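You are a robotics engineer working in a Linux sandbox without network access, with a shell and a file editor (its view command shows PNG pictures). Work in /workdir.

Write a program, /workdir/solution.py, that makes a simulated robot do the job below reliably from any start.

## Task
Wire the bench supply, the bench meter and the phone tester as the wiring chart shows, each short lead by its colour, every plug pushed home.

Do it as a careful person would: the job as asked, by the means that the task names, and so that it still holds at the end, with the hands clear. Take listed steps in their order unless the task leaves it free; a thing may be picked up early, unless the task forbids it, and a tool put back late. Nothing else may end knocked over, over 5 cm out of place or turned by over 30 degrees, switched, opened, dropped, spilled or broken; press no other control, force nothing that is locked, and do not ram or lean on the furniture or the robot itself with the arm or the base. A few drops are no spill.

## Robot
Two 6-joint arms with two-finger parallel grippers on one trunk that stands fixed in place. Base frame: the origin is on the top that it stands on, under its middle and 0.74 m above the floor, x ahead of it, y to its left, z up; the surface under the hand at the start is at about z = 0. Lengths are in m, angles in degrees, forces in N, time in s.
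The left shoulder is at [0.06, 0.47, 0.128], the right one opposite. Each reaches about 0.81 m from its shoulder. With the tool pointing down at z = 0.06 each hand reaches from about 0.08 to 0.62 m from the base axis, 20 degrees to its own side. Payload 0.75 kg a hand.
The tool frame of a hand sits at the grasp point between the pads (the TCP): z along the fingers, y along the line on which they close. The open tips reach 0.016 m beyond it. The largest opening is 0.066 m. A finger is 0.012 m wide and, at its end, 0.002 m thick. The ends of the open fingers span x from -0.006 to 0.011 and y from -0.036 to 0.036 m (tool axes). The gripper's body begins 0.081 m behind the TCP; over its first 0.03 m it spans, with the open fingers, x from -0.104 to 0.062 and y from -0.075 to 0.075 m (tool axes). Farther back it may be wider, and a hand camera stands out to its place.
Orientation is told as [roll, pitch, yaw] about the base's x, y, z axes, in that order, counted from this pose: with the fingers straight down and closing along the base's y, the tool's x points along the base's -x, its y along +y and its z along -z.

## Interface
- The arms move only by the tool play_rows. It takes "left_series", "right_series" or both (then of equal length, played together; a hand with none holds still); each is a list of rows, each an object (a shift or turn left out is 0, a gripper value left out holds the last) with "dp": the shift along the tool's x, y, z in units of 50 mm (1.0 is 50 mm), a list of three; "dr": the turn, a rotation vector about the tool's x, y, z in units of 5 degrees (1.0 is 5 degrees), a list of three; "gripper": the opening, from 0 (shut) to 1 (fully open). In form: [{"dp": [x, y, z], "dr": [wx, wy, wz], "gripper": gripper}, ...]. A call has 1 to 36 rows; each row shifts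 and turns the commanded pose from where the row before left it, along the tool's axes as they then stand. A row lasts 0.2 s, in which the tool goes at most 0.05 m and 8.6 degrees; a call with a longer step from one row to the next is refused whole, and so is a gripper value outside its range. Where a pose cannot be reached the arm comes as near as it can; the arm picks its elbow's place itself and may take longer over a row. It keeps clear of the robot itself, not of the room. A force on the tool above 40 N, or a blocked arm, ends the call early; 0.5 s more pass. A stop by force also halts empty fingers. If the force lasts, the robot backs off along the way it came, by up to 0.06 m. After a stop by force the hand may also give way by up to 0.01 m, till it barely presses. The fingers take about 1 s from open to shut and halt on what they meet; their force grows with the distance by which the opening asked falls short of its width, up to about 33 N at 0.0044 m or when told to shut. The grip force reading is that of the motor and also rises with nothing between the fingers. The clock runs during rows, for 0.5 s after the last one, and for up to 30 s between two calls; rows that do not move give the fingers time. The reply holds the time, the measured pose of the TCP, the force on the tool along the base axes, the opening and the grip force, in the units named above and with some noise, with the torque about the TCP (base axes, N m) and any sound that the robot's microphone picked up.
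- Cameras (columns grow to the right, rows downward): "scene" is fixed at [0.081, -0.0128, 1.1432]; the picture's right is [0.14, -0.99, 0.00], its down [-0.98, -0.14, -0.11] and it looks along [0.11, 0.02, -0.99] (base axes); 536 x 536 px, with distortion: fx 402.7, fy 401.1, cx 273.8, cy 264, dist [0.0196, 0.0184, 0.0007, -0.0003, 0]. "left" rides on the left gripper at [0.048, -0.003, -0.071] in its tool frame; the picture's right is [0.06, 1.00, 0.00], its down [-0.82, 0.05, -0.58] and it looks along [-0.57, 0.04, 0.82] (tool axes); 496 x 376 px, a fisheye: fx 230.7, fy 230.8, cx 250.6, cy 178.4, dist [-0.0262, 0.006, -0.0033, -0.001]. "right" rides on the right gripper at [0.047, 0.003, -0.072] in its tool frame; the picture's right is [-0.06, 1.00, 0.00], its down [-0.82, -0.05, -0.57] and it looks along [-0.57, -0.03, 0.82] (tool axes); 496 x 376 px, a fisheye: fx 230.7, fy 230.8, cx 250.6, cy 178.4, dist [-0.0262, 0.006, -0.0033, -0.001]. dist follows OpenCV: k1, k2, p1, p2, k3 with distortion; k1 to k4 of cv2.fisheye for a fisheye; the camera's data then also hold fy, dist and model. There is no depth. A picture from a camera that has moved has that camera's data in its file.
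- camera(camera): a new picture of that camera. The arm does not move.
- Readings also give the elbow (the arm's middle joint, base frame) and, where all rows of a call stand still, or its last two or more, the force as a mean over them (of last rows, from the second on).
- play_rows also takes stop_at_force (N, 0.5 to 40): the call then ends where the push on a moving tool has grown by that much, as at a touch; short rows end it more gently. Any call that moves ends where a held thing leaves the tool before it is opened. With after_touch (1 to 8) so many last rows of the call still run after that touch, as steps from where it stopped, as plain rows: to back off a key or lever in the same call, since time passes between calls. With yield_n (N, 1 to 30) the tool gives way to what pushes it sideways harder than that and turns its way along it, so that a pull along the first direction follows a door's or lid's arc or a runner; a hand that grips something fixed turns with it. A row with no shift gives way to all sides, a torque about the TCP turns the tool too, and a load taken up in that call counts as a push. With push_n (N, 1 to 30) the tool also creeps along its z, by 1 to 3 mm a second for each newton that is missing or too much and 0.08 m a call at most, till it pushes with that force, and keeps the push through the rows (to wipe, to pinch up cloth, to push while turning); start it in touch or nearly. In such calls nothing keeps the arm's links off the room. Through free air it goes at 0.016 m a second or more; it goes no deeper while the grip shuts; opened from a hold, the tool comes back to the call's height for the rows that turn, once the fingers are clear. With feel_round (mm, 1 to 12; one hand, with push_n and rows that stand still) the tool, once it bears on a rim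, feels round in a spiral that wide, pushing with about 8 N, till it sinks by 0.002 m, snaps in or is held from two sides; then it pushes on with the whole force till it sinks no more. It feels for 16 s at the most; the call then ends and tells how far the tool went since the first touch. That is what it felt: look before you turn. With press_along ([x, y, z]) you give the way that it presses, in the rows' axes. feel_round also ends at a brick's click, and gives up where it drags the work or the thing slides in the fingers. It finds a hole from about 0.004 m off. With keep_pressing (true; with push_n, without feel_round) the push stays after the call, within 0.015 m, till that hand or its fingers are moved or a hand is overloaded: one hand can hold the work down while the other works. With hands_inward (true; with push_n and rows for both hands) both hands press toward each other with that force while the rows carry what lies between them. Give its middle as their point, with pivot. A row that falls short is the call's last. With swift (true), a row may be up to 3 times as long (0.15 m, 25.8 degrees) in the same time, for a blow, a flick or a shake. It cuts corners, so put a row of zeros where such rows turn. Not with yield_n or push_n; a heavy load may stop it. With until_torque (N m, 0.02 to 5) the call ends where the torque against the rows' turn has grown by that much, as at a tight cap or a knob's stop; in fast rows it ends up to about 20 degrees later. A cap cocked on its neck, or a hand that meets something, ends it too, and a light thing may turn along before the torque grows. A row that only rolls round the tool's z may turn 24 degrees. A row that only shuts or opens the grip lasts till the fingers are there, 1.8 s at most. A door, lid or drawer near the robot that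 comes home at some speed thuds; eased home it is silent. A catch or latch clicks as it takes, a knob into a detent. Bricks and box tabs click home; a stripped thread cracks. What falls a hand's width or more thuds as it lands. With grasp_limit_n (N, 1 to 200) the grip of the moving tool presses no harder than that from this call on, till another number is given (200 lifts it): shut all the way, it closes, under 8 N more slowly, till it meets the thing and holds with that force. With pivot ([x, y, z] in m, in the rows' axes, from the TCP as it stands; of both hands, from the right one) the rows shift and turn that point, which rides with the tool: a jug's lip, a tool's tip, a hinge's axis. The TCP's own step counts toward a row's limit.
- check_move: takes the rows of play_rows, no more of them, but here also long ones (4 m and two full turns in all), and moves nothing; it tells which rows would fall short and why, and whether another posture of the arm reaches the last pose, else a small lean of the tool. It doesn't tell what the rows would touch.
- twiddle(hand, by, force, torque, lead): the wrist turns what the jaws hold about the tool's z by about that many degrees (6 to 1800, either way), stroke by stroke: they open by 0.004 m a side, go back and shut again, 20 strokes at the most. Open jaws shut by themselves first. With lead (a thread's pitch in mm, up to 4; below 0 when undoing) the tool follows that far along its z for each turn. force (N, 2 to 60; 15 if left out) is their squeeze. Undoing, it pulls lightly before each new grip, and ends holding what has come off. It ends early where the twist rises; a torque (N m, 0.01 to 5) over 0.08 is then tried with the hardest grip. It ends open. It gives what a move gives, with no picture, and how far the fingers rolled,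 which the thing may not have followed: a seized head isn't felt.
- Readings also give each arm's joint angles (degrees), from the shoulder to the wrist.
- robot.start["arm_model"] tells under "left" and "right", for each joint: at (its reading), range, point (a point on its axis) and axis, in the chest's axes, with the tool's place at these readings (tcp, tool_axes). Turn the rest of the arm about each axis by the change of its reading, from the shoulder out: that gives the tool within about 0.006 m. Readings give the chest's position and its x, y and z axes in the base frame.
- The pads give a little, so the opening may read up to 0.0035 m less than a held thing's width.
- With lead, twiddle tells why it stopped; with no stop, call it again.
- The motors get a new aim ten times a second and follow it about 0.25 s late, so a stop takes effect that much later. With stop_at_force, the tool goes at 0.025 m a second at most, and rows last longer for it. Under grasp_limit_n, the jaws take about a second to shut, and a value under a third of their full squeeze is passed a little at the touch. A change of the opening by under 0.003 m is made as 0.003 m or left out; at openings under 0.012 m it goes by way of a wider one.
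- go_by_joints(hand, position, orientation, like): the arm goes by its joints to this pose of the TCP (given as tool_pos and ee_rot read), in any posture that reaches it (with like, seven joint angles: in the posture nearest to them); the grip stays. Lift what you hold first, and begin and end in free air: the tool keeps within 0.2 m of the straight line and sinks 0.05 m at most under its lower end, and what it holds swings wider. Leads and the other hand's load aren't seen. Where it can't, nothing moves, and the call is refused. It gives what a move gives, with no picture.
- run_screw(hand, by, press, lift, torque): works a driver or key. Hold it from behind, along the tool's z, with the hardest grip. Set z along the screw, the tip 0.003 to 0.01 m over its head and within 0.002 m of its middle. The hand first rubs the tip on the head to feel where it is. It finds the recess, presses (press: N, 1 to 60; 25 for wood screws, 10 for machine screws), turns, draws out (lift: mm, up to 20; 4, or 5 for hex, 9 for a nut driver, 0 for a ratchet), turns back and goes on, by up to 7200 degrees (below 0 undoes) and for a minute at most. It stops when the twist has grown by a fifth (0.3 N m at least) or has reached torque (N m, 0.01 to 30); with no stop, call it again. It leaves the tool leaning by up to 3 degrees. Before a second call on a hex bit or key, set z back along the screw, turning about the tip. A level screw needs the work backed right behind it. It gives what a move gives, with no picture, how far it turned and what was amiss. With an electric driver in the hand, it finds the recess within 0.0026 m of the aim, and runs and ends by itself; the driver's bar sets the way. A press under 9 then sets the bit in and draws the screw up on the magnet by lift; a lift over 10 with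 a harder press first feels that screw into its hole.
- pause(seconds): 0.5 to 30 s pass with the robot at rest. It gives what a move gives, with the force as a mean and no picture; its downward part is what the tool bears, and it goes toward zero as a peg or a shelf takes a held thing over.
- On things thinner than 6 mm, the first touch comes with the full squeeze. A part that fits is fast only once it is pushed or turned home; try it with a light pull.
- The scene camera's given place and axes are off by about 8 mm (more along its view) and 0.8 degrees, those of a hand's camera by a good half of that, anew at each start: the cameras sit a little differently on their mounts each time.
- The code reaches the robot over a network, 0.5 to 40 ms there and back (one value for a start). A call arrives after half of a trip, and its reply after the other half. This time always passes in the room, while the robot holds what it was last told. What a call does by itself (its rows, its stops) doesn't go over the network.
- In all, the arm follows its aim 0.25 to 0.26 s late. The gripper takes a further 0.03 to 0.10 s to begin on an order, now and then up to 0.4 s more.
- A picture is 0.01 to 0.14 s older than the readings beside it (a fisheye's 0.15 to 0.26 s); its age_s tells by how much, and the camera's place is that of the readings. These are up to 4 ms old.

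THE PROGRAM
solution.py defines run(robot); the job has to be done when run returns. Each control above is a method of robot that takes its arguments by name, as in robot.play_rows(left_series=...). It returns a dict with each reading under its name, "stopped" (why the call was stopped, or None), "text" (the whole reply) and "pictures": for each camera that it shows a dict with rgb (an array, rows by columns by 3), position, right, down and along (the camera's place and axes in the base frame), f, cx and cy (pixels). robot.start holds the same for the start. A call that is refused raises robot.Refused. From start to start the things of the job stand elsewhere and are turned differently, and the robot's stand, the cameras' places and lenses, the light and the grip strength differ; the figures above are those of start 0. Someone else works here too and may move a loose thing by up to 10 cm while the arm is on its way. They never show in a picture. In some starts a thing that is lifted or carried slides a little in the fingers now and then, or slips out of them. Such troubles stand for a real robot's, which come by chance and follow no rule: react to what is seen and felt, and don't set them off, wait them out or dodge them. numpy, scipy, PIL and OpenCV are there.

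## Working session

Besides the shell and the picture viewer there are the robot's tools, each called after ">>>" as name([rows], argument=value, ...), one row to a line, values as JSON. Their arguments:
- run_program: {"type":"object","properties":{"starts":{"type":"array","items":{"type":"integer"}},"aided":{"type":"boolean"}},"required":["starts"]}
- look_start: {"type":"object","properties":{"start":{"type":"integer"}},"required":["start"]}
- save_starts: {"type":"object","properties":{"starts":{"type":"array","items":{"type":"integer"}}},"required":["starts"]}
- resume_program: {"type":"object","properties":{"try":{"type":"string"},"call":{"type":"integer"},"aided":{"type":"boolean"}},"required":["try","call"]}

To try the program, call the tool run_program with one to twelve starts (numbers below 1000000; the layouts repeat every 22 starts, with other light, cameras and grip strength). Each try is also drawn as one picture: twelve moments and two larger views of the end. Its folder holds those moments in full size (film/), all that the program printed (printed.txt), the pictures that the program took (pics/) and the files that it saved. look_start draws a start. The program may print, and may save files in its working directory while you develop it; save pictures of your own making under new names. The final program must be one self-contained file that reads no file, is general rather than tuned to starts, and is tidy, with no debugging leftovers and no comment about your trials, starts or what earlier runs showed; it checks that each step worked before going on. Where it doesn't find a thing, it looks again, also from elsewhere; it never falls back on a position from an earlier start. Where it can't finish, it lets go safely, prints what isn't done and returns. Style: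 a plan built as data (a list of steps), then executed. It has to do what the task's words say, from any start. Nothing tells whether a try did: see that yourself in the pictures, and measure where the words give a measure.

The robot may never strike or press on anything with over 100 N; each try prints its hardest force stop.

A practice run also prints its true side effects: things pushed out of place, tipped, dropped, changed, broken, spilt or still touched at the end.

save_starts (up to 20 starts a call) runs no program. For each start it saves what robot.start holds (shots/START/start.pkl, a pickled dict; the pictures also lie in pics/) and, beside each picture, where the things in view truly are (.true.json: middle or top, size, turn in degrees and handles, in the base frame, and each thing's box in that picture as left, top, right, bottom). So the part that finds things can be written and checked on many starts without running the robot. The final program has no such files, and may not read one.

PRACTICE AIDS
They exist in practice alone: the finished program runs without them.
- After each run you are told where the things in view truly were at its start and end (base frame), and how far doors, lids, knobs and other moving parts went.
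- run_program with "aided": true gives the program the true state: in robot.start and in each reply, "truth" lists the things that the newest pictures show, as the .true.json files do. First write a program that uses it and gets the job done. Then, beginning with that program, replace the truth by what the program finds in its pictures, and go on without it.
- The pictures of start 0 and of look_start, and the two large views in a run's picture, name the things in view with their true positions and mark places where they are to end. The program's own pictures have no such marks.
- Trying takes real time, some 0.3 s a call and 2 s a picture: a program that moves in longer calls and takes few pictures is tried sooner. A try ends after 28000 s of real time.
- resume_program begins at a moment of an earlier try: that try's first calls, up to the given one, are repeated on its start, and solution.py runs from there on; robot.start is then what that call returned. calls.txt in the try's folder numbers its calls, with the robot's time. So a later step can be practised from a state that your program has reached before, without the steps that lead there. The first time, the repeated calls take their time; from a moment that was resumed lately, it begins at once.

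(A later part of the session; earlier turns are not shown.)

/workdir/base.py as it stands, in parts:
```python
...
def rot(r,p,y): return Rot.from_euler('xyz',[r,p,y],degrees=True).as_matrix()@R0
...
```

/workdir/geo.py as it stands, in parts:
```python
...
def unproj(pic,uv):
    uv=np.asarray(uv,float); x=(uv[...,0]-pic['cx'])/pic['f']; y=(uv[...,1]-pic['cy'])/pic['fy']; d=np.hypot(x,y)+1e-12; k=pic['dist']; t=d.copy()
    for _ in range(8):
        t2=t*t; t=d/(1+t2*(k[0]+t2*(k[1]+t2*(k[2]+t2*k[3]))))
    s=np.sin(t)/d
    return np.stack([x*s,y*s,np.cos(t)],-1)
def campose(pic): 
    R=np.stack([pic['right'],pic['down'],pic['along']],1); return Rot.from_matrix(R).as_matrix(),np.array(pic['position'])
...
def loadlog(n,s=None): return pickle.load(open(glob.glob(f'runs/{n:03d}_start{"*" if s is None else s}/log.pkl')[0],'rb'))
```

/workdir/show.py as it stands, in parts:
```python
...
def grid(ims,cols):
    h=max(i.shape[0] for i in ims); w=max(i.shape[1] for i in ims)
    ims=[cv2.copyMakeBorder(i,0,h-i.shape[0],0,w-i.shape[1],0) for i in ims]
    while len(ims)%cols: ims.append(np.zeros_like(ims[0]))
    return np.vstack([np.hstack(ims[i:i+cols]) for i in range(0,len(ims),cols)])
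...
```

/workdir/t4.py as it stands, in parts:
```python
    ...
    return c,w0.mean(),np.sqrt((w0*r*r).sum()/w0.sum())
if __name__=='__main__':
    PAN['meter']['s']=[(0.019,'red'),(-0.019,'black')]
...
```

```bash
cd /workdir; mkdir -p src; cat > src/a_arm.py <<'E'
import cv2
import numpy as np
from scipy import ndimage
from scipy.optimize import least_squares
from scipy.spatial.transform import Rotation

MM = 0.001
DEG = np.pi / 180
X, Y, Z = np.eye(3)
FULL_OPENING = 0.066


class Trouble(Exception):
    """A step did not work."""


# ---------------------------------------------------------------- geometry

def turn(vector):
    return cv2.Rodrigues(np.asarray(vector, float))[0]


def turn_vector(matrix):
    return Rotation.from_matrix(matrix).as_rotvec()


def unit(vector):
    return vector / (np.linalg.norm(vector, axis=-1, keepdims=True) + 1e-12)


class Pose:
    """A frame: its axes (the columns of R) and its origin p."""

    def __init__(self, R=None, p=(0, 0, 0)):
        self.R = np.eye(3) if R is None else R
        self.p = np.array(p, float)

    def __matmul__(self, other):
        return Pose(self.R @ other.R, self(other.p))

    def __call__(self, points):
        return np.asarray(points) @ self.R.T + self.p

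    def inverse(self):
        return Pose(self.R.T, -self.R.T @ self.p)

    def shifted(self, shift):
        return Pose(self.R, self.p + shift)

    def way_to(self, other):
        return np.r_[other.p - self.p, turn_vector(other.R @ self.R.T)]

    def moved(self, way):
        return Pose(turn(way[3:]) @ self.R, self.p + way[:3])


def hand_axes(yaw=0.0, lean=0.0, roll=0.0):
    """Tool axes: fingers down, tips leaning ahead, rolled about and turned to the heading."""
    return turn(Z * yaw) @ turn(X * roll) @ turn(-Y * lean) @ np.diag([-1.0, 1.0, -1.0])


# ---------------------------------------------------------------- the arm

class Arm:
    """One arm, moved in true poses: joint offsets and joint friction are allowed for."""

    JOINTS = [0, 1, 3, 4, 5, 6]

    def __init__(self, robot, side):
        self.robot, self.side = robot, side
        model = robot.start["arm_model"][side]
        chest = Pose(np.array(robot.start["chest axes"]).T, robot.start["chest position"])
        self.rest = np.array(model["at"])[self.JOINTS] * DEG
        self.range = np.array(model["range"])[self.JOINTS] * DEG
        self.axes = unit(np.array(model["axis"])[self.JOINTS]) @ chest.R.T
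        self.points = chest(np.array(model["point"])[self.JOINTS])
        self.rest_tool = chest @ Pose(turn(turn_vector(np.array(model["tool_axes"]).T)), model["tcp"])
        self.offset = np.zeros(6)
        # How far the command must lead each joint to move it down and up; refined while working.
        self.lead = np.array([[-0.15, -1.3, -0.35, -0.1, -0.45, -0.2], [0.2, 0.3, 0.4, 0.2, -0.05, 0.25]]) * DEG
        self.take(robot.start)
        self.command = self.read_pose

    def chain(self, q):
        """The tool's pose and its Jacobian at these joint angles."""
        frame, axes, points = Pose(), [], []
        for axis, point, angle in zip(self.axes, self.points, q - self.rest):
            axes.append(frame.R @ axis)
            points.append(frame(point))
            R = turn(axis * angle)
            frame = frame @ Pose(R, point - R @ point)
        tool = frame @ self.rest_tool
        return tool, np.c_[np.cross(axes, tool.p - np.array(points)), axes].T

    def solve(self, pose, q):
        """Joint angles near q for this tool pose, or None."""
        for _ in range(40):
            tool, jacobian = self.chain(q)
            way = tool.way_to(pose)
            if np.abs(way).max() < 1e-5:
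                return q
            step = np.linalg.solve(jacobian.T @ jacobian + 1e-6 * np.eye(6), jacobian.T @ way)
            q = q + step * min(1.0, 0.4 / np.abs(step).max())
        return None

    def reaches(self, pose):
        q = self.solve(pose, self.q + self.offset)
        return q is not None and bool(np.all((q > self.range[:, 0] + 6 * DEG) & (q < self.range[:, 1] - 6 * DEG)))

    def take(self, reply):
        def read(name):
            return np.array(reply[f"{self.side}_{name}"], float)
        R = Rotation.from_euler("xyz", read("ee_rot"), degrees=True).as_matrix() @ hand_axes()
        self.read_pose = Pose(R, read("tool_pos"))
        q = read("joint angles")[self.JOINTS] * DEG
        tool, jacobian = self.chain(q)
        weight = np.repeat([1 / (0.1 * MM), 1 / (0.06 * DEG)], 3)
        system = np.vstack([jacobian * weight[:, None], np.eye(6) / (0.035 * DEG)])
        self.q = q + np.linalg.lstsq(system, np.r_[tool.way_to(self.read_pose) * weight, np.zeros(6)], rcond=None)[0]
        self.force = read("mean force" if f"{self.side}_mean force" in reply else "force")
        self.width = float(read("gripper_width"))

    @property
    def pose(self):
        return self.chain(self.q + self.offset)[0]

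    def play(self, commands, opening=None, **options):
        """Send commanded poses as rows."""
        rows, last = [], self.command
        for command in commands:
            way = last.way_to(command)
            count = int(max(np.linalg.norm(way[:3]) / 0.048, np.linalg.norm(way[3:]) / (8.3 * DEG))) + 1
            for pose in [last.moved(way * (i + 1) / count) for i in range(count)]:
                step = last.inverse() @ pose
                row = {"dp": (step.p / 0.05).tolist(), "dr": (turn_vector(step.R) / (5 * DEG)).tolist()}
                if opening is not None:
                    row["gripper"] = float(np.clip(opening / FULL_OPENING, 0, 1))
                rows.append((row, pose))
                last = pose
        for first in range(0, len(rows), 36):
            part = rows[first:first + 36]
            reply = self.robot.play_rows(**{f"{self.side}_series": [row for row, _ in part]}, **options)
            self.take(reply)
            self.command = part[-1][1]
            if reply["stopped"]:
                self.command = self.read_pose
                raise Trouble(f"the arm was stopped: {reply['stopped']}")

    def grip(self, opening, rows=4, **options):
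        self.play([self.command] * rows, opening, **options)

    def move(self, *poses, speed=0.15, opening=None, wait=1):
        """Go along straight lines through these poses, easing into the last."""
        at, q, commands = self.pose, self.q + self.offset, []
        lead = self.lead.mean(0)
        for pose in poses:
            way = at.way_to(pose)
            count = int(max(np.linalg.norm(way[:3]) / (0.2 * speed), np.linalg.norm(way[3:]) / (7 * DEG))) + 1
            shares = np.arange(1, count + 1) / count
            if pose is poses[-1]:
                shares = np.r_[shares[:-1], 1 - 0.4 / count, 1 - 0.1 / count, 1]
            for share in shares:
                q_next = self.solve(at.moved(way * share), q)
                if q_next is None:
                    raise Trouble("a pose is out of reach")
                lead = np.clip(lead + 6 * (q_next - q), *self.lead)
                q = q_next
                commands.append(self.chain(q - self.offset + lead)[0])
            at = pose
        self.play(commands + commands[-1:] * wait, opening)

    def settle(self, pose, point=(0, 0, 0), within=0.4 * MM, tries=6):
        """Nudge the joints till this point of the tool is where it is in the given pose."""
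        for attempt in range(tries + 1):
            tool, jacobian = self.chain(self.q + self.offset)
            miss = np.r_[pose(point) - tool(point), tool.way_to(pose)[3:]]
            distance = np.linalg.norm(miss[:3])
            if attempt == tries or (distance < within and np.linalg.norm(miss[3:]) < 1.2 * DEG):
                return distance
            jacobian[:3] += np.cross(jacobian[3:].T, tool(point) - tool.p).T
            weight = np.repeat([1 / (0.05 * MM), 1 / (0.4 * DEG)], 3)
            system = np.vstack([jacobian * weight[:, None], np.eye(6) / (0.4 * DEG)])
            step = np.linalg.lstsq(system, np.r_[miss * weight, np.zeros(6)], rcond=None)[0]
            moving = np.abs(step) * np.maximum(np.linalg.norm(jacobian[:3], axis=0), 0.03) > 0.12 * MM
            side, joints = (step > 0).astype(int), np.arange(6)
            aim = self.q + step
            command = self.chain(aim + np.where(moving, self.lead[side, joints], self.lead.mean(0)))[0]
            self.play([command] * 2)
            self.lead[side, joints] += moving * np.clip(0.6 * (aim - self.q), -0.25 * DEG, 0.25 * DEG)
            self.lead.sort(axis=0)
E
cat > src/dev.py <<'E'

# ---- dev
import pickle, time, traceback
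np.set_printoptions(suppress=True,linewidth=200)
LOG=[]
class Rec:
    def __init__(s,robot): s._r=robot; s.start=robot.start; s.Refused=robot.Refused; LOG.append(dict(name='start',r=robot.start)); s.truth=robot.start.get('truth')
    def __getattr__(s,n):
        def f(**k):
            r=getattr(s._r,n)(**k); LOG.append(dict(name=n,k=k,r=r))
            if n=='camera': s.truth=r.get('truth')
            return r
        return f
def tag(**k): LOG[-1].update(k)
def save(): pickle.dump(LOG,open('log.pkl','wb'))
OFFS={0.3263:[-0.1,0.61,-0.1,-1.33,0.78,-2.58],0.2824:[-0.47,0.07,0.02,0.95,0.32,-3.81],0.2862:[0.06,0.09,0.12,-0.55,-0.08,-0.75]}
E
cat > e1.py <<'E'
def run(robot):
    robot=Rec(robot); out=open('out.txt','w')
    def pr(*a): print(len(LOG)-1,*a,file=out,flush=True)
    try:
        a=Arm(robot,'right'); a.offset=np.array(OFFS[min(OFFS,key=lambda k:abs(k-robot.start['right_tool_pos'][0]))])*DEG
        plugs=[t for t in robot.start['truth'] if 'plug' in t['name']]
        # table touch
        R=hand_axes(0,20*DEG); a.move(Pose(R,[0.2,-0.14,0.05]),opening=0.02)
        for z in np.arange(0.022,0.011,-0.001):
            a.move(Pose(R,[0.2,-0.14,z])); pr('touch',round(z,4),a.pose.p.round(4),a.force)
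        a.move(Pose(R,[0.2,-0.14,0.07]))
        for k,lean in ((1,10),(3,20),(4,28),(7,20)):
            t=plugs[k]; yaw=(t['yaw']+90)*DEG; R=hand_axes(yaw,lean*DEG); c=np.array(t['centre'])*[1,1,0]
            low=(R@[0.006,0,0.016])[2]; g=R@[0,0,0.012]
            P=Pose(R,c-turn(Z*yaw)@X*0.002-g*[1,1,0]+Z*(0.0012-low))
            a.move(P.shifted(Z*0.05),opening=0.066,wait=2); robot.camera(camera='right'); tag(what='hover',q=a.q,colour=t['name'].split()[0])
            a.move(P.shifted(Z*0.018),opening=0.03); e=a.settle(P.shifted(Z*0.018),within=0.001); robot.camera(camera='right'); tag(what='low',q=a.q,colour=t['name'].split()[0])
            a.move(P,speed=0.04,opening=0.022); pr('down',(a.pose.way_to(P)*1000).round(1)); e=a.settle(P); pr('settled',e)
            a.grip(0,6); pr('w',a.width,LOG[-1]['r']['right_grip_force'],(a.pose.way_to(P)*1000).round(1))
            robot.camera(camera='right'); tag(what='gripped',q=a.q,colour=t['name'].split()[0])
            for Q in (P.shifted(Z*0.035),Pose(hand_axes(0,lean*DEG),[0.335,t['centre'][1]*0.8-0.03,P.p[2]+0.0245])):
                a.move(Q,speed=0.06); pr('moved',(a.pose.way_to(Q)*1000).round(1)); e=a.settle(Q,within=0.0003); pr('settled',e)
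                robot.camera(camera='right'); tag(what='held',q=a.q,colour=t['name'].split()[0])
                for u in robot.truth:
                    if u['name']==t['name']: pr(u,(a.pose.inverse()(u['centre'])*1000).round(1))
            robot.camera(camera='scene')
            Q=Q.shifted(-Z*0.024-X*0.02); a.move(Q,speed=0.05); a.grip(0.025); a.move(Q.shifted(Z*0.05))
    except Exception: traceback.print_exc()
    save()
E
cat src/a_arm.py src/dev.py e1.py > solution.py
```

```text
(no output)
```

>>> run_program(starts=[1,7], aided=true)

```text
start 1: the program ran to its end; ended at 40 s after 33 calls; force stops 0; side effects: none; picture: runs/005_start1/film.png
truly, at the start (base frame, m): short yellow lead middle [0.171, 0.103, 0.003]; yellow test plug middle [0.291, 0.112, 0.006], turned -113.0 degrees; yellow test plug middle [0.247, 0.009, 0.006], turned -113.0 degrees; short blue lead middle [0.209, -0.039, 0.003]; blue test plug middle [0.333, -0.046, 0.006], turned -124.0 degrees; blue test plug middle [0.27, -0.139, 0.006], turned -124.0 degrees; short red lead middle [0.203, -0.214, 0.003]; red test plug middle [0.323, -0.199, 0.006], turned -110.0 degrees; red test plug middle [0.284, -0.304, 0.006], turned -110.0 degrees; short black lead middle [0.215, -0.297, 0.003]; black test plug middle [0.327, -0.254, 0.006], turned -97.0 degrees; black test plug middle [0.314, -0.365, 0.006], turned -97.0 degrees; teal sleeve middle [0.326, 0.485, 0.027], turned -78.0 degrees; power bank leaflet middle [0.575, 0.37, 0.133], turned -90.0 degrees; phone tester middle [0.461, -0.305, 0.047], turned -90.0 degrees; steel cradle middle [0.326, 0.37, 0.012], turned -90.0 degrees
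truly, at the end (base frame, m): short yellow lead middle [0.171, 0.103, 0.003]; yellow test plug middle [0.291, 0.112, 0.006], turned -113.0 degrees; yellow test plug middle [0.248, 0.012, 0.006], turned -112.0 degrees; short blue lead middle [0.209, -0.039, 0.003]; blue test plug middle [0.332, -0.046, 0.006], turned -125.0 degrees; blue test plug middle [0.27, -0.139, 0.006], turned -124.0 degrees; short red lead middle [0.203, -0.214, 0.003]; red test plug middle [0.323, -0.199, 0.006], turned -110.0 degrees; red test plug middle [0.284, -0.304, 0.006], turned -110.0 degrees; short black lead middle [0.215, -0.297, 0.003]; black test plug middle [0.327, -0.254, 0.006], turned -97.0 degrees; black test plug middle [0.314, -0.365, 0.006], turned -97.0 degrees; green cell middle [0.248, 0.19, 0.038], turned -90.0 degrees; green cell middle [0.205, 0.19, 0.038], turned -90.0 degrees; green cell middle [0.291, 0.19, 0.038], turned -90.0 degrees; wooden cell stand middle [0.291, 0.19, 0.011], turned -90.0 degrees
Traceback (most recent call last):
  File "solution.py", line 228, in run
    a.move(Q,speed=0.06); pr('moved',(a.pose.way_to(Q)*1000).round(1)); e=a.settle(Q,within=0.0003); pr('settled',e)
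    ~~~~~~^^^^^^^^^^^^^^
  File "solution.py", line 170, in move
    self.play(commands + commands[-1:] * wait, opening)
    ~~~~~~~~~^^^^^^^^^^^^^^^^^^^^^^^^^^^^^^^^^^^^^^^^^^
  File "solution.py", line 147, in play
    raise Trouble(f"the arm was stopped: {reply['stopped']}")
<run_path>.Trouble: the arm was stopped: stopped in row 5 (right hand): the held thing left the tool; the commanded pose is now the measured one

start 7: the program ran to its end; ended at 156 s after 145 calls; force stops 0; side effects: none; picture: runs/005_start7/film.png
truly, at the start (base frame, m): short yellow lead middle [0.194, 0.017, 0.003]; yellow test plug middle [0.314, 0.028, 0.006], turned -113.0 degrees; yellow test plug middle [0.271, -0.076, 0.006], turned -113.0 degrees; short blue lead middle [0.183, -0.197, 0.003]; blue test plug middle [0.281, -0.127, 0.006], turned -82.0 degrees; blue test plug middle [0.296, -0.238, 0.006], turned -83.0 degrees; short red lead middle [0.201, -0.26, 0.003]; red test plug middle [0.29, -0.177, 0.006], turned -72.0 degrees; red test plug middle [0.318, -0.286, 0.006], turned -76.0 degrees; short black lead middle [0.312, -0.464, 0.003]; black test plug middle [0.416, -0.402, 0.006], turned -87.0 degrees; black test plug middle [0.422, -0.514, 0.006], turned -87.0 degrees; teal sleeve middle [0.326, 0.485, 0.027], turned -78.0 degrees; black cell shell middle [0.221, 0.48, 0.018], turned -82.0 degrees; steel cradle middle [0.326, 0.37, 0.012], turned -90.0 degrees; phone tester middle [0.46, -0.309, 0.047], turned -88.0 degrees
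truly, at the end (base frame, m): short yellow lead middle [0.212, -0.027, 0.003]; yellow test plug middle [0.316, 0.029, 0.006], turned -98.0 degrees; yellow test plug middle [0.32, -0.09, 0.006], turned -91.0 degrees; short blue lead middle [0.197, -0.194, 0.003]; blue test plug middle [0.281, -0.127, 0.006], turned -83.0 degrees; blue test plug middle [0.322, -0.218, 0.006], turned -81.0 degrees; short red lead middle [0.214, -0.23, 0.003]; red test plug middle [0.321, -0.17, 0.006], turned -91.0 degrees; red test plug middle [0.319, -0.286, 0.006], turned -83.0 degrees; short black lead middle [0.271, -0.387, 0.003]; black test plug middle [0.413, -0.404, 0.006], turned -106.0 degrees; black test plug middle [0.323, -0.44, 0.006], turned -90.0 degrees; phone tester middle [0.46, -0.309, 0.047], turned -88.0 degrees; teal sleeve middle [0.326, 0.485, 0.027], turned -78.0 degrees; bench supply middle [0.45, -0.17, 0.04], turned -90.0 degrees; black cell shell middle [0.221, 0.48, 0.018], turned -82.0 degrees
```

```bash
cd /workdir; for s in 1 7; do sed "s/'name': //; s/'size': \[0.011, 0.011, 0.053\], //; s/, 'box.*}/}/" runs/005_start$s/out.txt | cut -c1-170; done
cat > showlog.py <<'E'
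import sys; from geo import *; from show import grid
def pics(n,s):
    return [(i,l,list(l['r']['pictures'].values())[0]) for i,l in enumerate(loadlog(n,s)) if l['name']=='camera']
if __name__=='__main__':
    ims=[]
    for s in (1,7):
      for i,l,p in pics(5,s):
        if l.get('what') in('gripped','held'):
            im=cv2.resize(p['rgb'][::-1,::-1,::-1][130:330,190:310],None,fx=2.4,fy=2.4,interpolation=cv2.INTER_CUBIC); cv2.putText(im,str(i),(5,20),0,0.7,(0,255,0),2); ims.append(im)
    cv2.imwrite('v/o.png',grid(ims,5))
E
python3 showlog.py
```

```text
2 touch 0.022 [ 0.2014 -0.1406  0.022 ] [-0.1  0.5  4.3]
3 touch 0.021 [ 0.2024 -0.1406  0.0218] [-1.5 -5.4  1.4]
4 touch 0.02 [ 0.2008 -0.1408  0.0203] [0.7 1.6 3.3]
5 touch 0.019 [ 0.2017 -0.1397  0.0186] [-3.4 -3.4  2.4]
6 touch 0.018 [ 0.2014 -0.1402  0.0176] [2.  7.9 0.6]
7 touch 0.017 [ 0.2018 -0.1391  0.0186] [-1.4 -4.9  1.7]
8 touch 0.016 [ 0.2022 -0.1397  0.0176] [-2.   4.8 12.9]
9 touch 0.015 [ 0.2022 -0.1397  0.0176] [-1.5 -4.7  8.9]
10 touch 0.014 [ 0.2022 -0.1396  0.0174] [-0.9 -2.  13. ]
11 touch 0.013 [ 0.2022 -0.1395  0.0174] [-4.6  0.2 18.6]
12 touch 0.012 [ 0.2022 -0.1395  0.0173] [-4.7 -2.7 22.5]
24 down [ 0.  -1.2  1.  -1.2  2.3  2.5]
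30 settled 0.001600733234501745
31 w 0.0104 30.3 [ 0.7 -0.   0.2  0.1  0.8  8.4]
2 touch 0.022 [ 0.2009 -0.1396  0.0211] [-0.1  2.8  4.9]
3 touch 0.021 [ 0.201  -0.1402  0.021 ] [-2.2 -5.8 -2.7]
4 touch 0.02 [ 0.2007 -0.1383  0.0198] [-0.7 -4.2  2.2]
5 touch 0.019 [ 0.2001 -0.1384  0.0198] [ 1.3 -0.4  2.1]
6 touch 0.018 [ 0.2018 -0.1401  0.0184] [-0.1  0.   2.8]
7 touch 0.017 [ 0.2012 -0.1409  0.0172] [0.9 3.6 6. ]
8 touch 0.016 [ 0.2012 -0.1405  0.0172] [-0.8 -7.7  1.4]
9 touch 0.015 [ 0.2013 -0.14    0.0173] [-0.1 -5.7  7.7]
10 touch 0.014 [ 0.2012 -0.1398  0.0174] [-1.8 -3.5 15.4]
11 touch 0.013 [ 0.2011 -0.1399  0.0174] [-2.3 -1.9 18.9]
12 touch 0.012 [ 0.2012 -0.1398  0.0174] [ -6.6 -11.9  15.8]
18 down [-1.6 -0.7 -0.1 -4.1  2.7  3.8]
19 settled 0.00039970689371042565
20 w 0.0104 32.9 [-0.   0.1 -0.3  3.7  1.7  1.3]
22 moved [-1.1  0.5  4.9  5.2  1.5  0.9]
28 settled 0.0014664088101131658
29 {'yellow test plug', 'centre': [0.314, 0.028, 0.006], 'yaw': -113.0, 'tilt': 90, 'foot_top_z': [0.0, 0.011]} [  5.  112.8  45.1]
29 {'yellow test plug', 'centre': [0.271, -0.075, 0.039], 'yaw': -113.0, 'tilt': 90, 'foot_top_z': [0.033, 0.045]} [-1.8  1.1 13.1]
30 moved [ 0.2 -0.7 -0.1 -4.7  1.4  4.1]
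32 settled 0.0001969619562901272
33 {'yellow test plug', 'centre': [0.315, 0.028, 0.006], 'yaw': -101.0, 'tilt': 90, 'foot_top_z': [0.0, 0.011]} [ 26.8 118.8  32.7]
33 {'yellow test plug', 'centre': [0.339, -0.09, 0.03], 'yaw': -91.0, 'tilt': 90, 'foot_top_z': [0.024, 0.036]} [-1.8  1.  13. ]
44 down [ 0.6 -2.4 -0.3 -8.6  2.7 -0.8]
50 settled 0.0029622923915658176
51 w 0.0104 32.5 [-2.  -1.1 -3.2 -8.8 13.9  2.9]
53 moved [-0.1  0.5 -0.7 -2.7 -2.9 -2.9]
58 settled 3.9595722398244796e-05
59 {'blue test plug', 'centre': [0.281, -0.127, 0.006], 'yaw': -82.0, 'tilt': 90, 'foot_top_z': [0.0, 0.011]} [ 12.2 112.   46. ]
59 {'blue test plug', 'centre': [0.294, -0.237, 0.038], 'yaw': -83.0, 'tilt': 89, 'foot_top_z': [0.032, 0.044]} [ 1.2  1.2 15.8]
60 moved [ 1.5  0.1  0.9 -0.8 -3.8  3.6]
66 settled 0.0002686560422244044
67 {'blue test plug', 'centre': [0.281, -0.127, 0.006], 'yaw': -83.0, 'tilt': 90, 'foot_top_z': [0.0, 0.011]} [64.1 93.2 15.8]
67 {'blue test plug', 'centre': [0.339, -0.219, 0.028], 'yaw': -90.0, 'tilt': 90, 'foot_top_z': [0.022, 0.034]} [ 1.6  1.4 15.3]
78 down [-0.7 -0.6 -0.3  3.6 -2.   3.1]
84 settled 0.0005738031410084327
85 w 0.0104 32.9 [-0.  -0.1 -0.6 -0.3 -1.1  3. ]
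87 moved [ 0.5  0.3 -0.  -1.6 -0.2 -1.9]
93 settled 0.0011356062870185462
94 {'red test plug', 'centre': [0.289, -0.175, 0.041], 'yaw': -73.0, 'tilt': 90, 'foot_top_z': [0.035, 0.046]} [-0.7  1.1 14.3]
94 {'red test plug', 'centre': [0.318, -0.286, 0.006], 'yaw': -76.0, 'tilt': 90, 'foot_top_z': [0.0, 0.011]} [  21.3 -113.4   42.4]
95 moved [ 1.1  1.7  2.9 -0.8 -3.9  6.8]
101 settled 0.0006261714575706624
102 {'red test plug', 'centre': [0.343, -0.171, 0.03], 'yaw': -91.0, 'tilt': 90, 'foot_top_z': [0.024, 0.036]} [-0.6  0.8 14.6]
102 {'red test plug', 'centre': [0.318, -0.286, 0.006], 'yaw': -77.0, 'tilt': 90, 'foot_top_z': [0.0, 0.011]} [  32.  -114.4   23.6]
117 down [-1.4 -1.6 -0.1 -2.9 -1.4 -6.2]
123 settled 0.0009154648257980078
124 w 0.0104 33.1 [  0.7   0.2   0.7 -13.    5.3 -13. ]
126 moved [-0.7 -0.9  1.9  1.9 -2.4 -7.1]
132 settled 0.004399445065931606
133 {'black test plug', 'centre': [0.416, -0.402, 0.006], 'yaw': -87.0, 'tilt': 90, 'foot_top_z': [0.0, 0.011]} [ 13.1 106.8  49.5]
133 {'black test plug', 'centre': [0.423, -0.508, 0.043], 'yaw': -87.0, 'tilt': 90, 'foot_top_z': [0.037, 0.048]} [-2.2  1.5 13.1]
134 moved [-2.7 -0.9 -3.2  2.9 18.7 -1.1]
140 settled 0.0014983399661658307
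141 {'black test plug', 'centre': [0.413, -0.404, 0.006], 'yaw': -106.0, 'tilt': 90, 'foot_top_z': [0.0, 0.011]} [-59.6  36.   62.4]
141 {'black test plug', 'centre': [0.342, -0.439, 0.032], 'yaw': -90.0, 'tilt': 90, 'foot_top_z': [0.026, 0.038]} [-2.   1.2 13.4]
```

View /workdir/v/o.png

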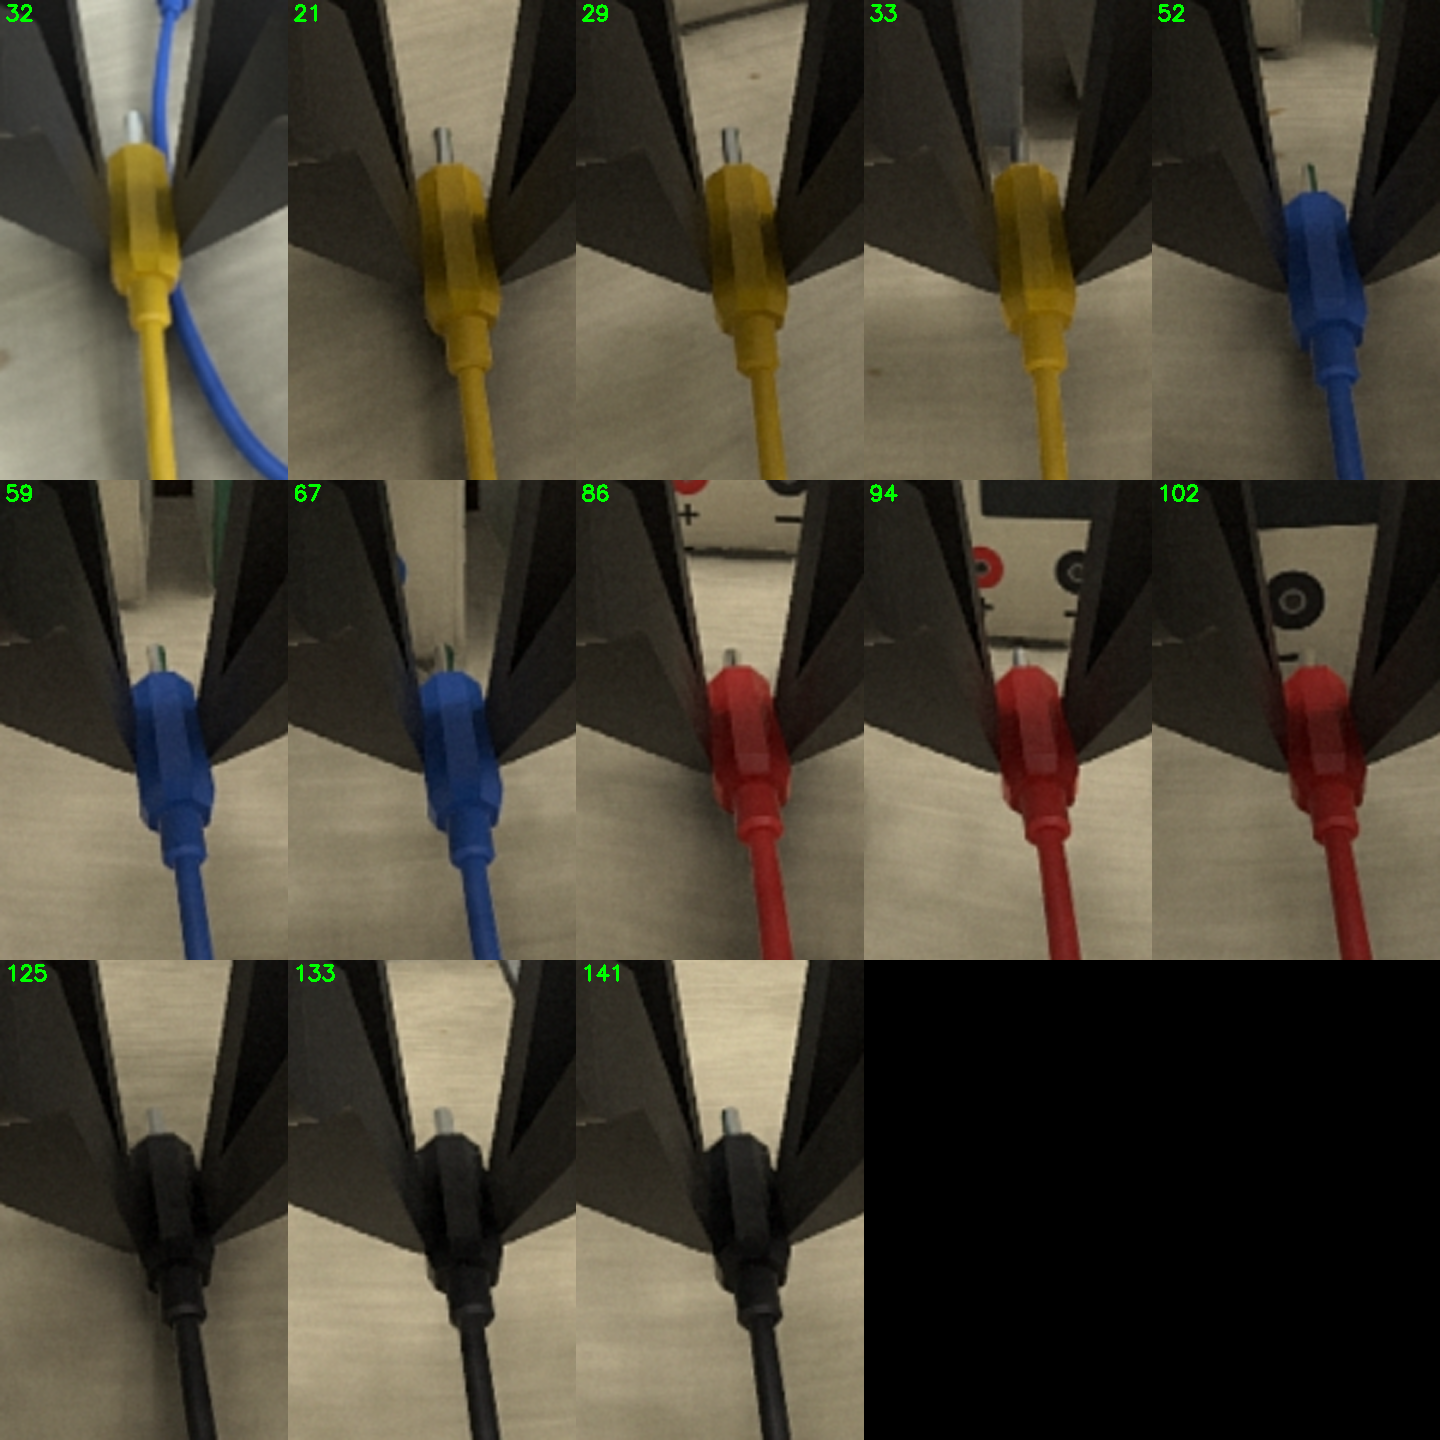

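```bash
cd /workdir; cat > jl.py <<'E'
import sys; sys.path.insert(0,'src')
from a_arm import *
from geo import loadlog
np.set_printoptions(suppress=True,linewidth=200,formatter={'float':lambda v:'%6.2f'%v})
def joints(n,s):
    L=loadlog(n,s)
    class R: start=L[0]['r']
    a=Arm(R,'right'); out=[]
    for i,l in enumerate(L):
        if l['name']!='play_rows' or 'right_series' not in l['k']: continue
        cs=[]
        for row in l['k']['right_series']:
            a.command=a.command@Pose(turn(np.array(row['dr'])*5*DEG),np.array(row['dp'])*.05); cs.append(a.solve(a.command,a.q))
        a.take(l['r']); out.append((i,a.q.copy(),np.array(cs),a.force,a.read_pose))
        if l['r']['stopped']: a.command=a.read_pose
    return a,out
if __name__=='__main__':
    a,o=joints(int(sys.argv[1]),int(sys.argv[2]))
    for p,c in zip(o,o[1:]):
        if any(int(x.split('-')[0])<=c[0]<=int(x.split('-')[1]) for x in sys.argv[3:]): print('%3d %2d'%(c[0],len(c[2])),'dc',(c[2][-1]-p[2][-1])/DEG,'dq',(c[1]-p[1])/DEG,'lag',(c[2][-1]-c[1])/DEG)
E
python3 jl.py 5 7 22-28 44-50 126-132
```

```text
 22  6 dc [ -0.36  -3.16  -3.09   0.76   5.23  -1.53] dq [ -0.13  -2.63  -2.02   0.48   4.61  -1.21] lag [ -0.08  -1.91  -0.49   0.46   0.24  -0.37]
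 23  2 dc [  0.39  -0.06   0.11  -0.14  -0.14   0.37] dq [  0.06  -0.03  -0.04   0.01   0.02   0.08] lag [  0.25  -1.93  -0.34   0.30   0.08  -0.09]
 24  2 dc [  0.05  -0.24   0.41   0.04   0.19   0.05] dq [  0.14  -0.24  -0.04  -0.01  -0.00   0.12] lag [  0.16  -1.93   0.11   0.36   0.27  -0.16]
 25  2 dc [ -0.36  -0.21   0.45   0.01   0.15   0.08] dq [ -0.06  -0.30   0.27   0.00   0.06  -0.12] lag [ -0.14  -1.84   0.29   0.37   0.35   0.04]
 26  2 dc [  0.16  -0.08  -0.76   0.05   0.01  -0.07] dq [ -0.01  -0.04   0.01  -0.08   0.27  -0.07] lag [  0.02  -1.88  -0.48   0.50   0.09   0.04]
 27  2 dc [  0.18   1.09  -0.16   0.07  -0.61  -0.03] dq [  0.09  -0.02  -0.40   0.09   0.02   0.09] lag [  0.11  -0.76  -0.24   0.47  -0.54  -0.08]
 28  2 dc [ -0.33   1.14   0.70   0.05   0.74   0.04] dq [  0.01   0.30   0.02   0.00   0.13   0.19] lag [ -0.23   0.07   0.44   0.52   0.07  -0.24]
 44  6 dc [  0.04   3.03   1.61  -2.54  -3.86   3.21] dq [  0.33   3.07   0.84  -2.56  -3.70   3.72] lag [  0.12   0.34   0.32   0.29  -0.09  -0.24]
 45  2 dc [ -0.44  -2.25   0.12  -0.27   0.44   0.16] dq [ -0.12  -0.68   0.06  -0.03   0.32   0.18] lag [ -0.20  -1.23   0.39   0.05   0.03  -0.26]
 46  2 dc [ -0.05   2.20   0.03  -0.11  -0.58   0.12] dq [ -0.33   0.50   0.02  -0.16  -0.44  -0.09] lag [  0.08   0.47   0.40   0.10  -0.11  -0.06]
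 47  2 dc [  0.51   0.02   0.12   0.08   0.37  -0.05] dq [  0.44   0.01   0.15  -0.15   0.11   0.28] lag [  0.15   0.48   0.36   0.33   0.14  -0.38]
 48  2 dc [ -0.32   0.06  -0.79  -0.33   0.12   0.28] dq [  0.01   0.11  -0.01  -0.18   0.20  -0.08] lag [ -0.18   0.43  -0.43   0.18   0.07  -0.03]
 49  2 dc [ -0.06  -1.00  -0.06   0.07   0.08   0.01] dq [ -0.27   0.07  -0.06  -0.10   0.08   0.28] lag [  0.03  -0.64  -0.43   0.35   0.07  -0.30]
 50  2 dc [  0.40  -1.01  -0.01  -0.09  -0.14   0.19] dq [  0.01  -0.38  -0.08  -0.20  -0.06  -0.01] lag [  0.41  -1.28  -0.36   0.47  -0.01  -0.10]
126  6 dc [  1.13  -6.72  -3.38  -5.30   7.61   6.13] dq [  0.93  -4.68  -2.73  -5.28   7.29   6.20] lag [  0.20  -1.62  -0.50  -1.18   0.11   0.89]
127  2 dc [ -0.43  -0.01   0.75   0.86  -0.02  -0.49] dq [ -0.05  -0.13  -0.03   0.70   0.03  -0.19] lag [ -0.18  -1.50   0.28  -1.01   0.06   0.58]
128  2 dc [ -0.21  -0.16   0.09  -0.43   0.08  -0.34] dq [ -0.34   0.02   0.03  -0.48   0.07  -0.10] lag [ -0.06  -1.68   0.34  -0.96   0.07   0.35]
129  2 dc [  0.57  -0.16   0.03   1.55   0.09   0.04] dq [  0.20  -0.06   0.03   1.49   0.01  -0.70] lag [  0.31  -1.78   0.33  -0.90   0.14   1.09]
130  2 dc [ -0.76  -0.14   0.08  -0.61   0.03  -0.89] dq [ -0.45  -0.31   0.09   0.09  -0.01  -1.01] lag [  0.00  -1.60   0.31  -1.59   0.18   1.21]
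131  2 dc [ -0.07   2.16   0.05   0.16  -0.22  -0.74] dq [  0.03   0.38   0.34  -0.60  -0.08   0.00] lag [ -0.10   0.17   0.02  -0.83   0.04   0.47]
132  2 dc [  0.47  -2.15  -0.86   1.26  -0.07   0.57] dq [  0.30  -0.57  -0.10   1.62  -0.10   0.21] lag [  0.07  -1.40  -0.74  -1.20   0.07   0.83]
```

```bash
cd /workdir; cat > e2.py <<'E'
def run(robot):
    robot=Rec(robot); out=open('out.txt','w')
    def pr(*a): print(len(LOG)-1,*a,file=out,flush=True)
    try:
        a=Arm(robot,'right')
        a.move(Pose(hand_axes(0,15*DEG),[0.35,-0.17,0.06]),opening=0.02)
        for j,w in enumerate((0.3,1.6,0.65,0.25,0.35)):
            qc=a.solve(a.command,a.q); e=np.eye(6)[j]*DEG
            def go(d,n=1,hold=1):
                nonlocal qc
                p0=a.read_pose.p; J=a.chain(a.q)[1][:3,j]
                a.play([a.chain(qc+e*d*(i+1)/n)[0] for i in range(n)]+[a.chain(qc+e*d)[0]]*hold); qc=qc+e*d
                return round(float((a.read_pose.p-p0)@J/(J@J)/DEG),2)
            pr('joint',j,'lever',np.linalg.norm(a.chain(a.q)[1][:3,j]).round(2),go(w+0.5,4),go(0),go(0))
            pr(' up',[go(0.05) for i in range(9)])
            pr(' rev',go(-w),[go(-0.05) for i in range(12)])
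            pr(' rev',go(w,4),[go(0.05) for i in range(7)],[go(0.15) for i in range(4)])
            pr(' rev',go(-w-0.3,4),[go(-0.15) for i in range(4)],go(0),go(0))
    except Exception: traceback.print_exc()
    save()
E
cat src/a_arm.py src/dev.py e2.py > solution.py
```

```text
(no output)
```

>>> run_program(starts=[7])

```text
start 7: the program ran to its end; ended at 214 s after 221 calls; force stops 0; side effects: none; picture: runs/006_start7/film.png
truly, at the start (base frame, m): short yellow lead middle [0.194, 0.017, 0.003]; yellow test plug middle [0.314, 0.028, 0.006], turned -113.0 degrees; yellow test plug middle [0.271, -0.076, 0.006], turned -113.0 degrees; short blue lead middle [0.183, -0.197, 0.003]; blue test plug middle [0.281, -0.127, 0.006], turned -82.0 degrees; blue test plug middle [0.296, -0.238, 0.006], turned -83.0 degrees; short red lead middle [0.201, -0.26, 0.003]; red test plug middle [0.29, -0.177, 0.006], turned -72.0 degrees; red test plug middle [0.318, -0.286, 0.006], turned -76.0 degrees; short black lead middle [0.312, -0.464, 0.003]; black test plug middle [0.416, -0.402, 0.006], turned -87.0 degrees; black test plug middle [0.422, -0.514, 0.006], turned -87.0 degrees; teal sleeve middle [0.326, 0.485, 0.027], turned -78.0 degrees; black cell shell middle [0.221, 0.48, 0.018], turned -82.0 degrees; steel cradle middle [0.326, 0.37, 0.012], turned -90.0 degrees; phone tester middle [0.46, -0.309, 0.047], turned -88.0 degrees
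truly, at the end (base frame, m): short yellow lead middle [0.194, 0.017, 0.003]; yellow test plug middle [0.314, 0.028, 0.006], turned -113.0 degrees; yellow test plug middle [0.271, -0.076, 0.006], turned -113.0 degrees; short blue lead middle [0.183, -0.197, 0.003]; blue test plug middle [0.281, -0.127, 0.006], turned -82.0 degrees; blue test plug middle [0.296, -0.238, 0.006], turned -83.0 degrees; short red lead middle [0.201, -0.26, 0.003]; red test plug middle [0.29, -0.177, 0.006], turned -72.0 degrees; red test plug middle [0.318, -0.286, 0.006], turned -76.0 degrees; short black lead middle [0.312, -0.464, 0.003]; black test plug middle [0.416, -0.402, 0.006], turned -87.0 degrees; black test plug middle [0.422, -0.514, 0.006], turned -87.0 degrees; bench supply middle [0.45, -0.17, 0.04], turned -90.0 degrees; bench meter middle [0.443, -0.036, 0.04], turned -91.0 degrees; phone tester middle [0.46, -0.309, 0.047], turned -88.0 degrees; wiring chart middle [0.62, -0.17, 0.14], turned -90.0 degrees
```

```bash
cd /workdir; cat runs/006*/out.txt
```

```text
4 joint 0 lever 0.42 0.64 0.01 0.02
13  up [0.01, 0.01, 0.01, 0.03, 0.07, 0.14, 0.04, 0.14, 0.01]
26  rev -0.01 [-0.07, 0.01, -0.02, -0.11, -0.09, -0.01, -0.0, -0.13, -0.1, 0.0, -0.1, -0.11]
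38  rev 0.0 [0.05, 0.07, 0.14, 0.01, 0.17, 0.01, 0.01] [0.08, 0.17, 0.16, 0.15]
45  rev -0.24 [-0.25, -0.26, -0.03, -0.23] -0.01 0.0
48 joint 1 lever 0.42 1.39 0.01 0.01
57  up [0.04, 0.04, 0.02, 0.36, 0.04, -0.0, 0.04, 0.23, -0.01]
70  rev -0.01 [-0.02, -0.05, -0.03, -0.06, -0.05, -0.03, -0.05, -0.05, -0.01, -0.03, -0.03, -0.03]
82  rev 0.01 [0.0, 0.02, 0.02, 0.03, 0.04, 0.01, 0.03] [0.02, 0.16, 0.09, 0.22]
89  rev -0.01 [-0.17, -0.09, -0.03, -0.08] -0.17 -0.07
92 joint 2 lever 0.45 0.75 0.01 0.01
101  up [0.01, 0.01, 0.03, 0.03, 0.01, 0.12, 0.01, 0.01, 0.01]
114  rev 0.06 [-0.23, -0.05, -0.04, -0.06, -0.09, -0.03, -0.04, -0.06, -0.15, -0.05, -0.04, -0.04]
126  rev 0.21 [0.14, -0.01, 0.01, -0.01, 0.02, 0.04, 0.01] [0.01, 0.33, 0.02, 0.02]
133  rev -0.34 [-0.07, -0.24, -0.09, -0.04] -0.05 -0.03
136 joint 3 lever 0.15 0.58 -0.04 -0.03
145  up [-0.08, -0.03, 0.0, 0.0, 0.01, 0.0, 0.02, -0.04, 0.02]
158  rev -0.01 [-0.02, -0.02, -0.02, -0.03, -0.02, -0.22, -0.02, -0.03, -0.06, -0.01, -0.03, -0.04]
170  rev 0.01 [0.0, 0.0, 0.14, 0.02, 0.03, 0.02, 0.15] [0.4, 0.02, 0.0, 0.01]
177  rev -0.1 [-0.02, -0.3, -0.02, -0.18] -0.02 -0.1
180 joint 4 lever 0.2 0.5 0.03 0.03
189  up [0.48, 0.06, -0.03, -0.0, -0.01, -0.01, 0.04, 0.03, 0.0]
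202  rev 0.04 [0.03, -0.03, 0.0, -0.29, 0.01, 0.01, 0.01, 0.0, -0.03, -0.04, -0.04, -0.07]
214  rev -0.06 [0.0, -0.02, 0.04, 0.03, 0.3, -0.0, -0.03] [-0.01, 0.01, 0.35, 0.01]
221  rev -0.41 [-0.03, -0.03, -0.03, -0.32] -0.03 0.01
```

```bash
cd /workdir
python3 -c "
import cv2,numpy as np
o=[]
for n,x0 in (('015',0),('017',40)):
    im=cv2.imread(f'runs/003_start0/pics/{n}_right.png')[::-1,::-1]
    im=(255*(im/255.)**0.55).astype(np.uint8)
    a=cv2.resize(im[20:260,x0:x0+210],None,fx=4,fy=4,interpolation=cv2.INTER_CUBIC); o.append(a)
cv2.imwrite('v/o.png',np.hstack(o))
"
```

```text
(no output)
```

View /workdir/v/o.png

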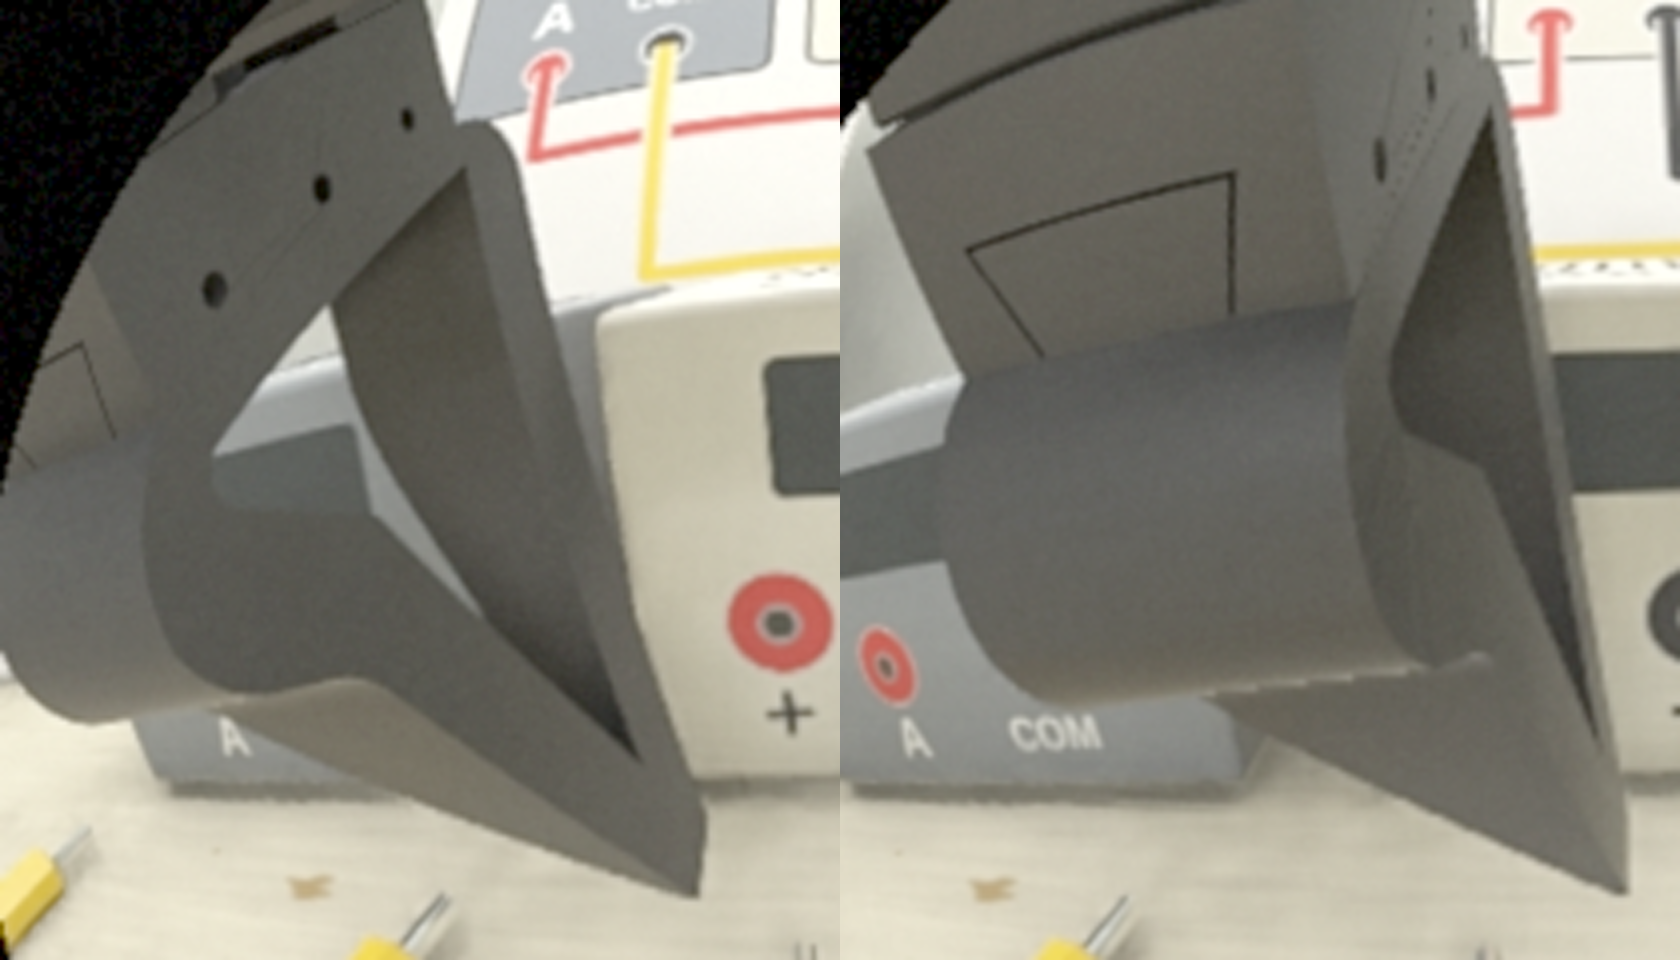

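```bash
cd /workdir; cat > t7.py <<'E'
from geo import *
from base import rot
np.set_printoptions(suppress=True)
LL=loadlog(3); idx=[i for i,l in enumerate(LL) if 'right' in l['r']['pictures']]
pic=LL[idx[4]]['r']['pictures']['right']; r=LL[idx[4]-1]['r']
Rc,pc=campose(pic); Rt=rot(*r['right_ee_rot']); Rm=Rt.T@Rc; pm=Rt.T@(pc-r['right_tool_pos'])
def o(z,x0): return np.array([495,375])-((np.array(z,float)+.5)/4-.5+[x0,20])
for n,a,b in [('tip',(697,897),(1628,893)),('far tip',(708,815),(1629,815)),('inner apex',(640,765),(1600,752)),('top of window',(467,165),(1491,108)),('notch',(372,515),(1480,466)),('hole1',(214,290),(1380,160)),('hole2',(322,188),(1431,86)),('bulge in',(143,550),(1344,440)),('bulge bottom in',(255,692),(1432,666)),('bulge bottom out',(90,723),(1070,703)),('neck',(370,680),(1485,657)),('far shoulder',(515,160),(1503,100)),('plate corner',(84,343),(1233,174))]:
    d1=Rm@unproj(pic,o(a,0)); d2=Rm@unproj(pic,o((b[0]-840,b[1]),40)); sh=np.array([0,(0.066-0.0106)/2,0])
    t=np.linalg.lstsq(np.c_[d1,-d2],sh,rcond=None)[0]; print(n,((pm+d1*t[0])*1000).round(1),((d1*t[0]-d2*t[1]-sh)*1000).round(1))
# outer edge as the meeting of two planes
n1=np.cross(Rm@unproj(pic,o((680,895),0)),Rm@unproj(pic,o((400,793),0))); n2=np.cross(Rm@unproj(pic,o((1612-840,893),40)),Rm@unproj(pic,o((1280-840,737),40)))
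for z in (0.016,0,-0.02,-0.04):
    print(np.linalg.solve([n1,n2,[0,0,1]],[n1@pm,n2@(pm+sh),z])*1000)
E
python3 t7.py
```

```text
tip [ 6.9 31.7 19.8] [-0.3 -0.  -0.1]
far tip [-3.2 31.1 19.4] [-0.9 -0.  -0.5]
inner apex [ 0.4 33.5  2.5] [ 0.1 -0.   0.1]
top of window [-20.5  38.8 -51.2] [-0.1 -0.  -0.4]
notch [  8.5  38.1 -39.7] [-0.1 -0.  -0.2]
hole1 [  9.6  40.1 -58.1] [-0.  -0.  -0.1]
hole2 [ -2.5  39.7 -58. ] [-0.  -0.  -0.2]
bulge in [ 22.7  40.  -51.9] [ 0.3 -0.   0.5]
bulge bottom in [ 23.5  38.7 -41.8] [-0.3 -0.  -0.3]
bulge bottom out [ 23.2  58.1 -39.9] [-0.1 -0.  -0.1]
neck [ 16.8  38.1 -33.8] [-0.3 -0.  -0.2]
far shoulder [-29.7  38.9 -47.7] [ 0.2 -0.   0.8]
plate corner [ 16.4  43.8 -60.8] [-0. -0. -0.]
[ 6.68674456 37.38483587 16.        ]
[ 9.66669101 44.44353041  0.        ]
[ 13.39162406  53.26689858 -20.        ]
[ 17.11655712  62.09026676 -40.        ]
```

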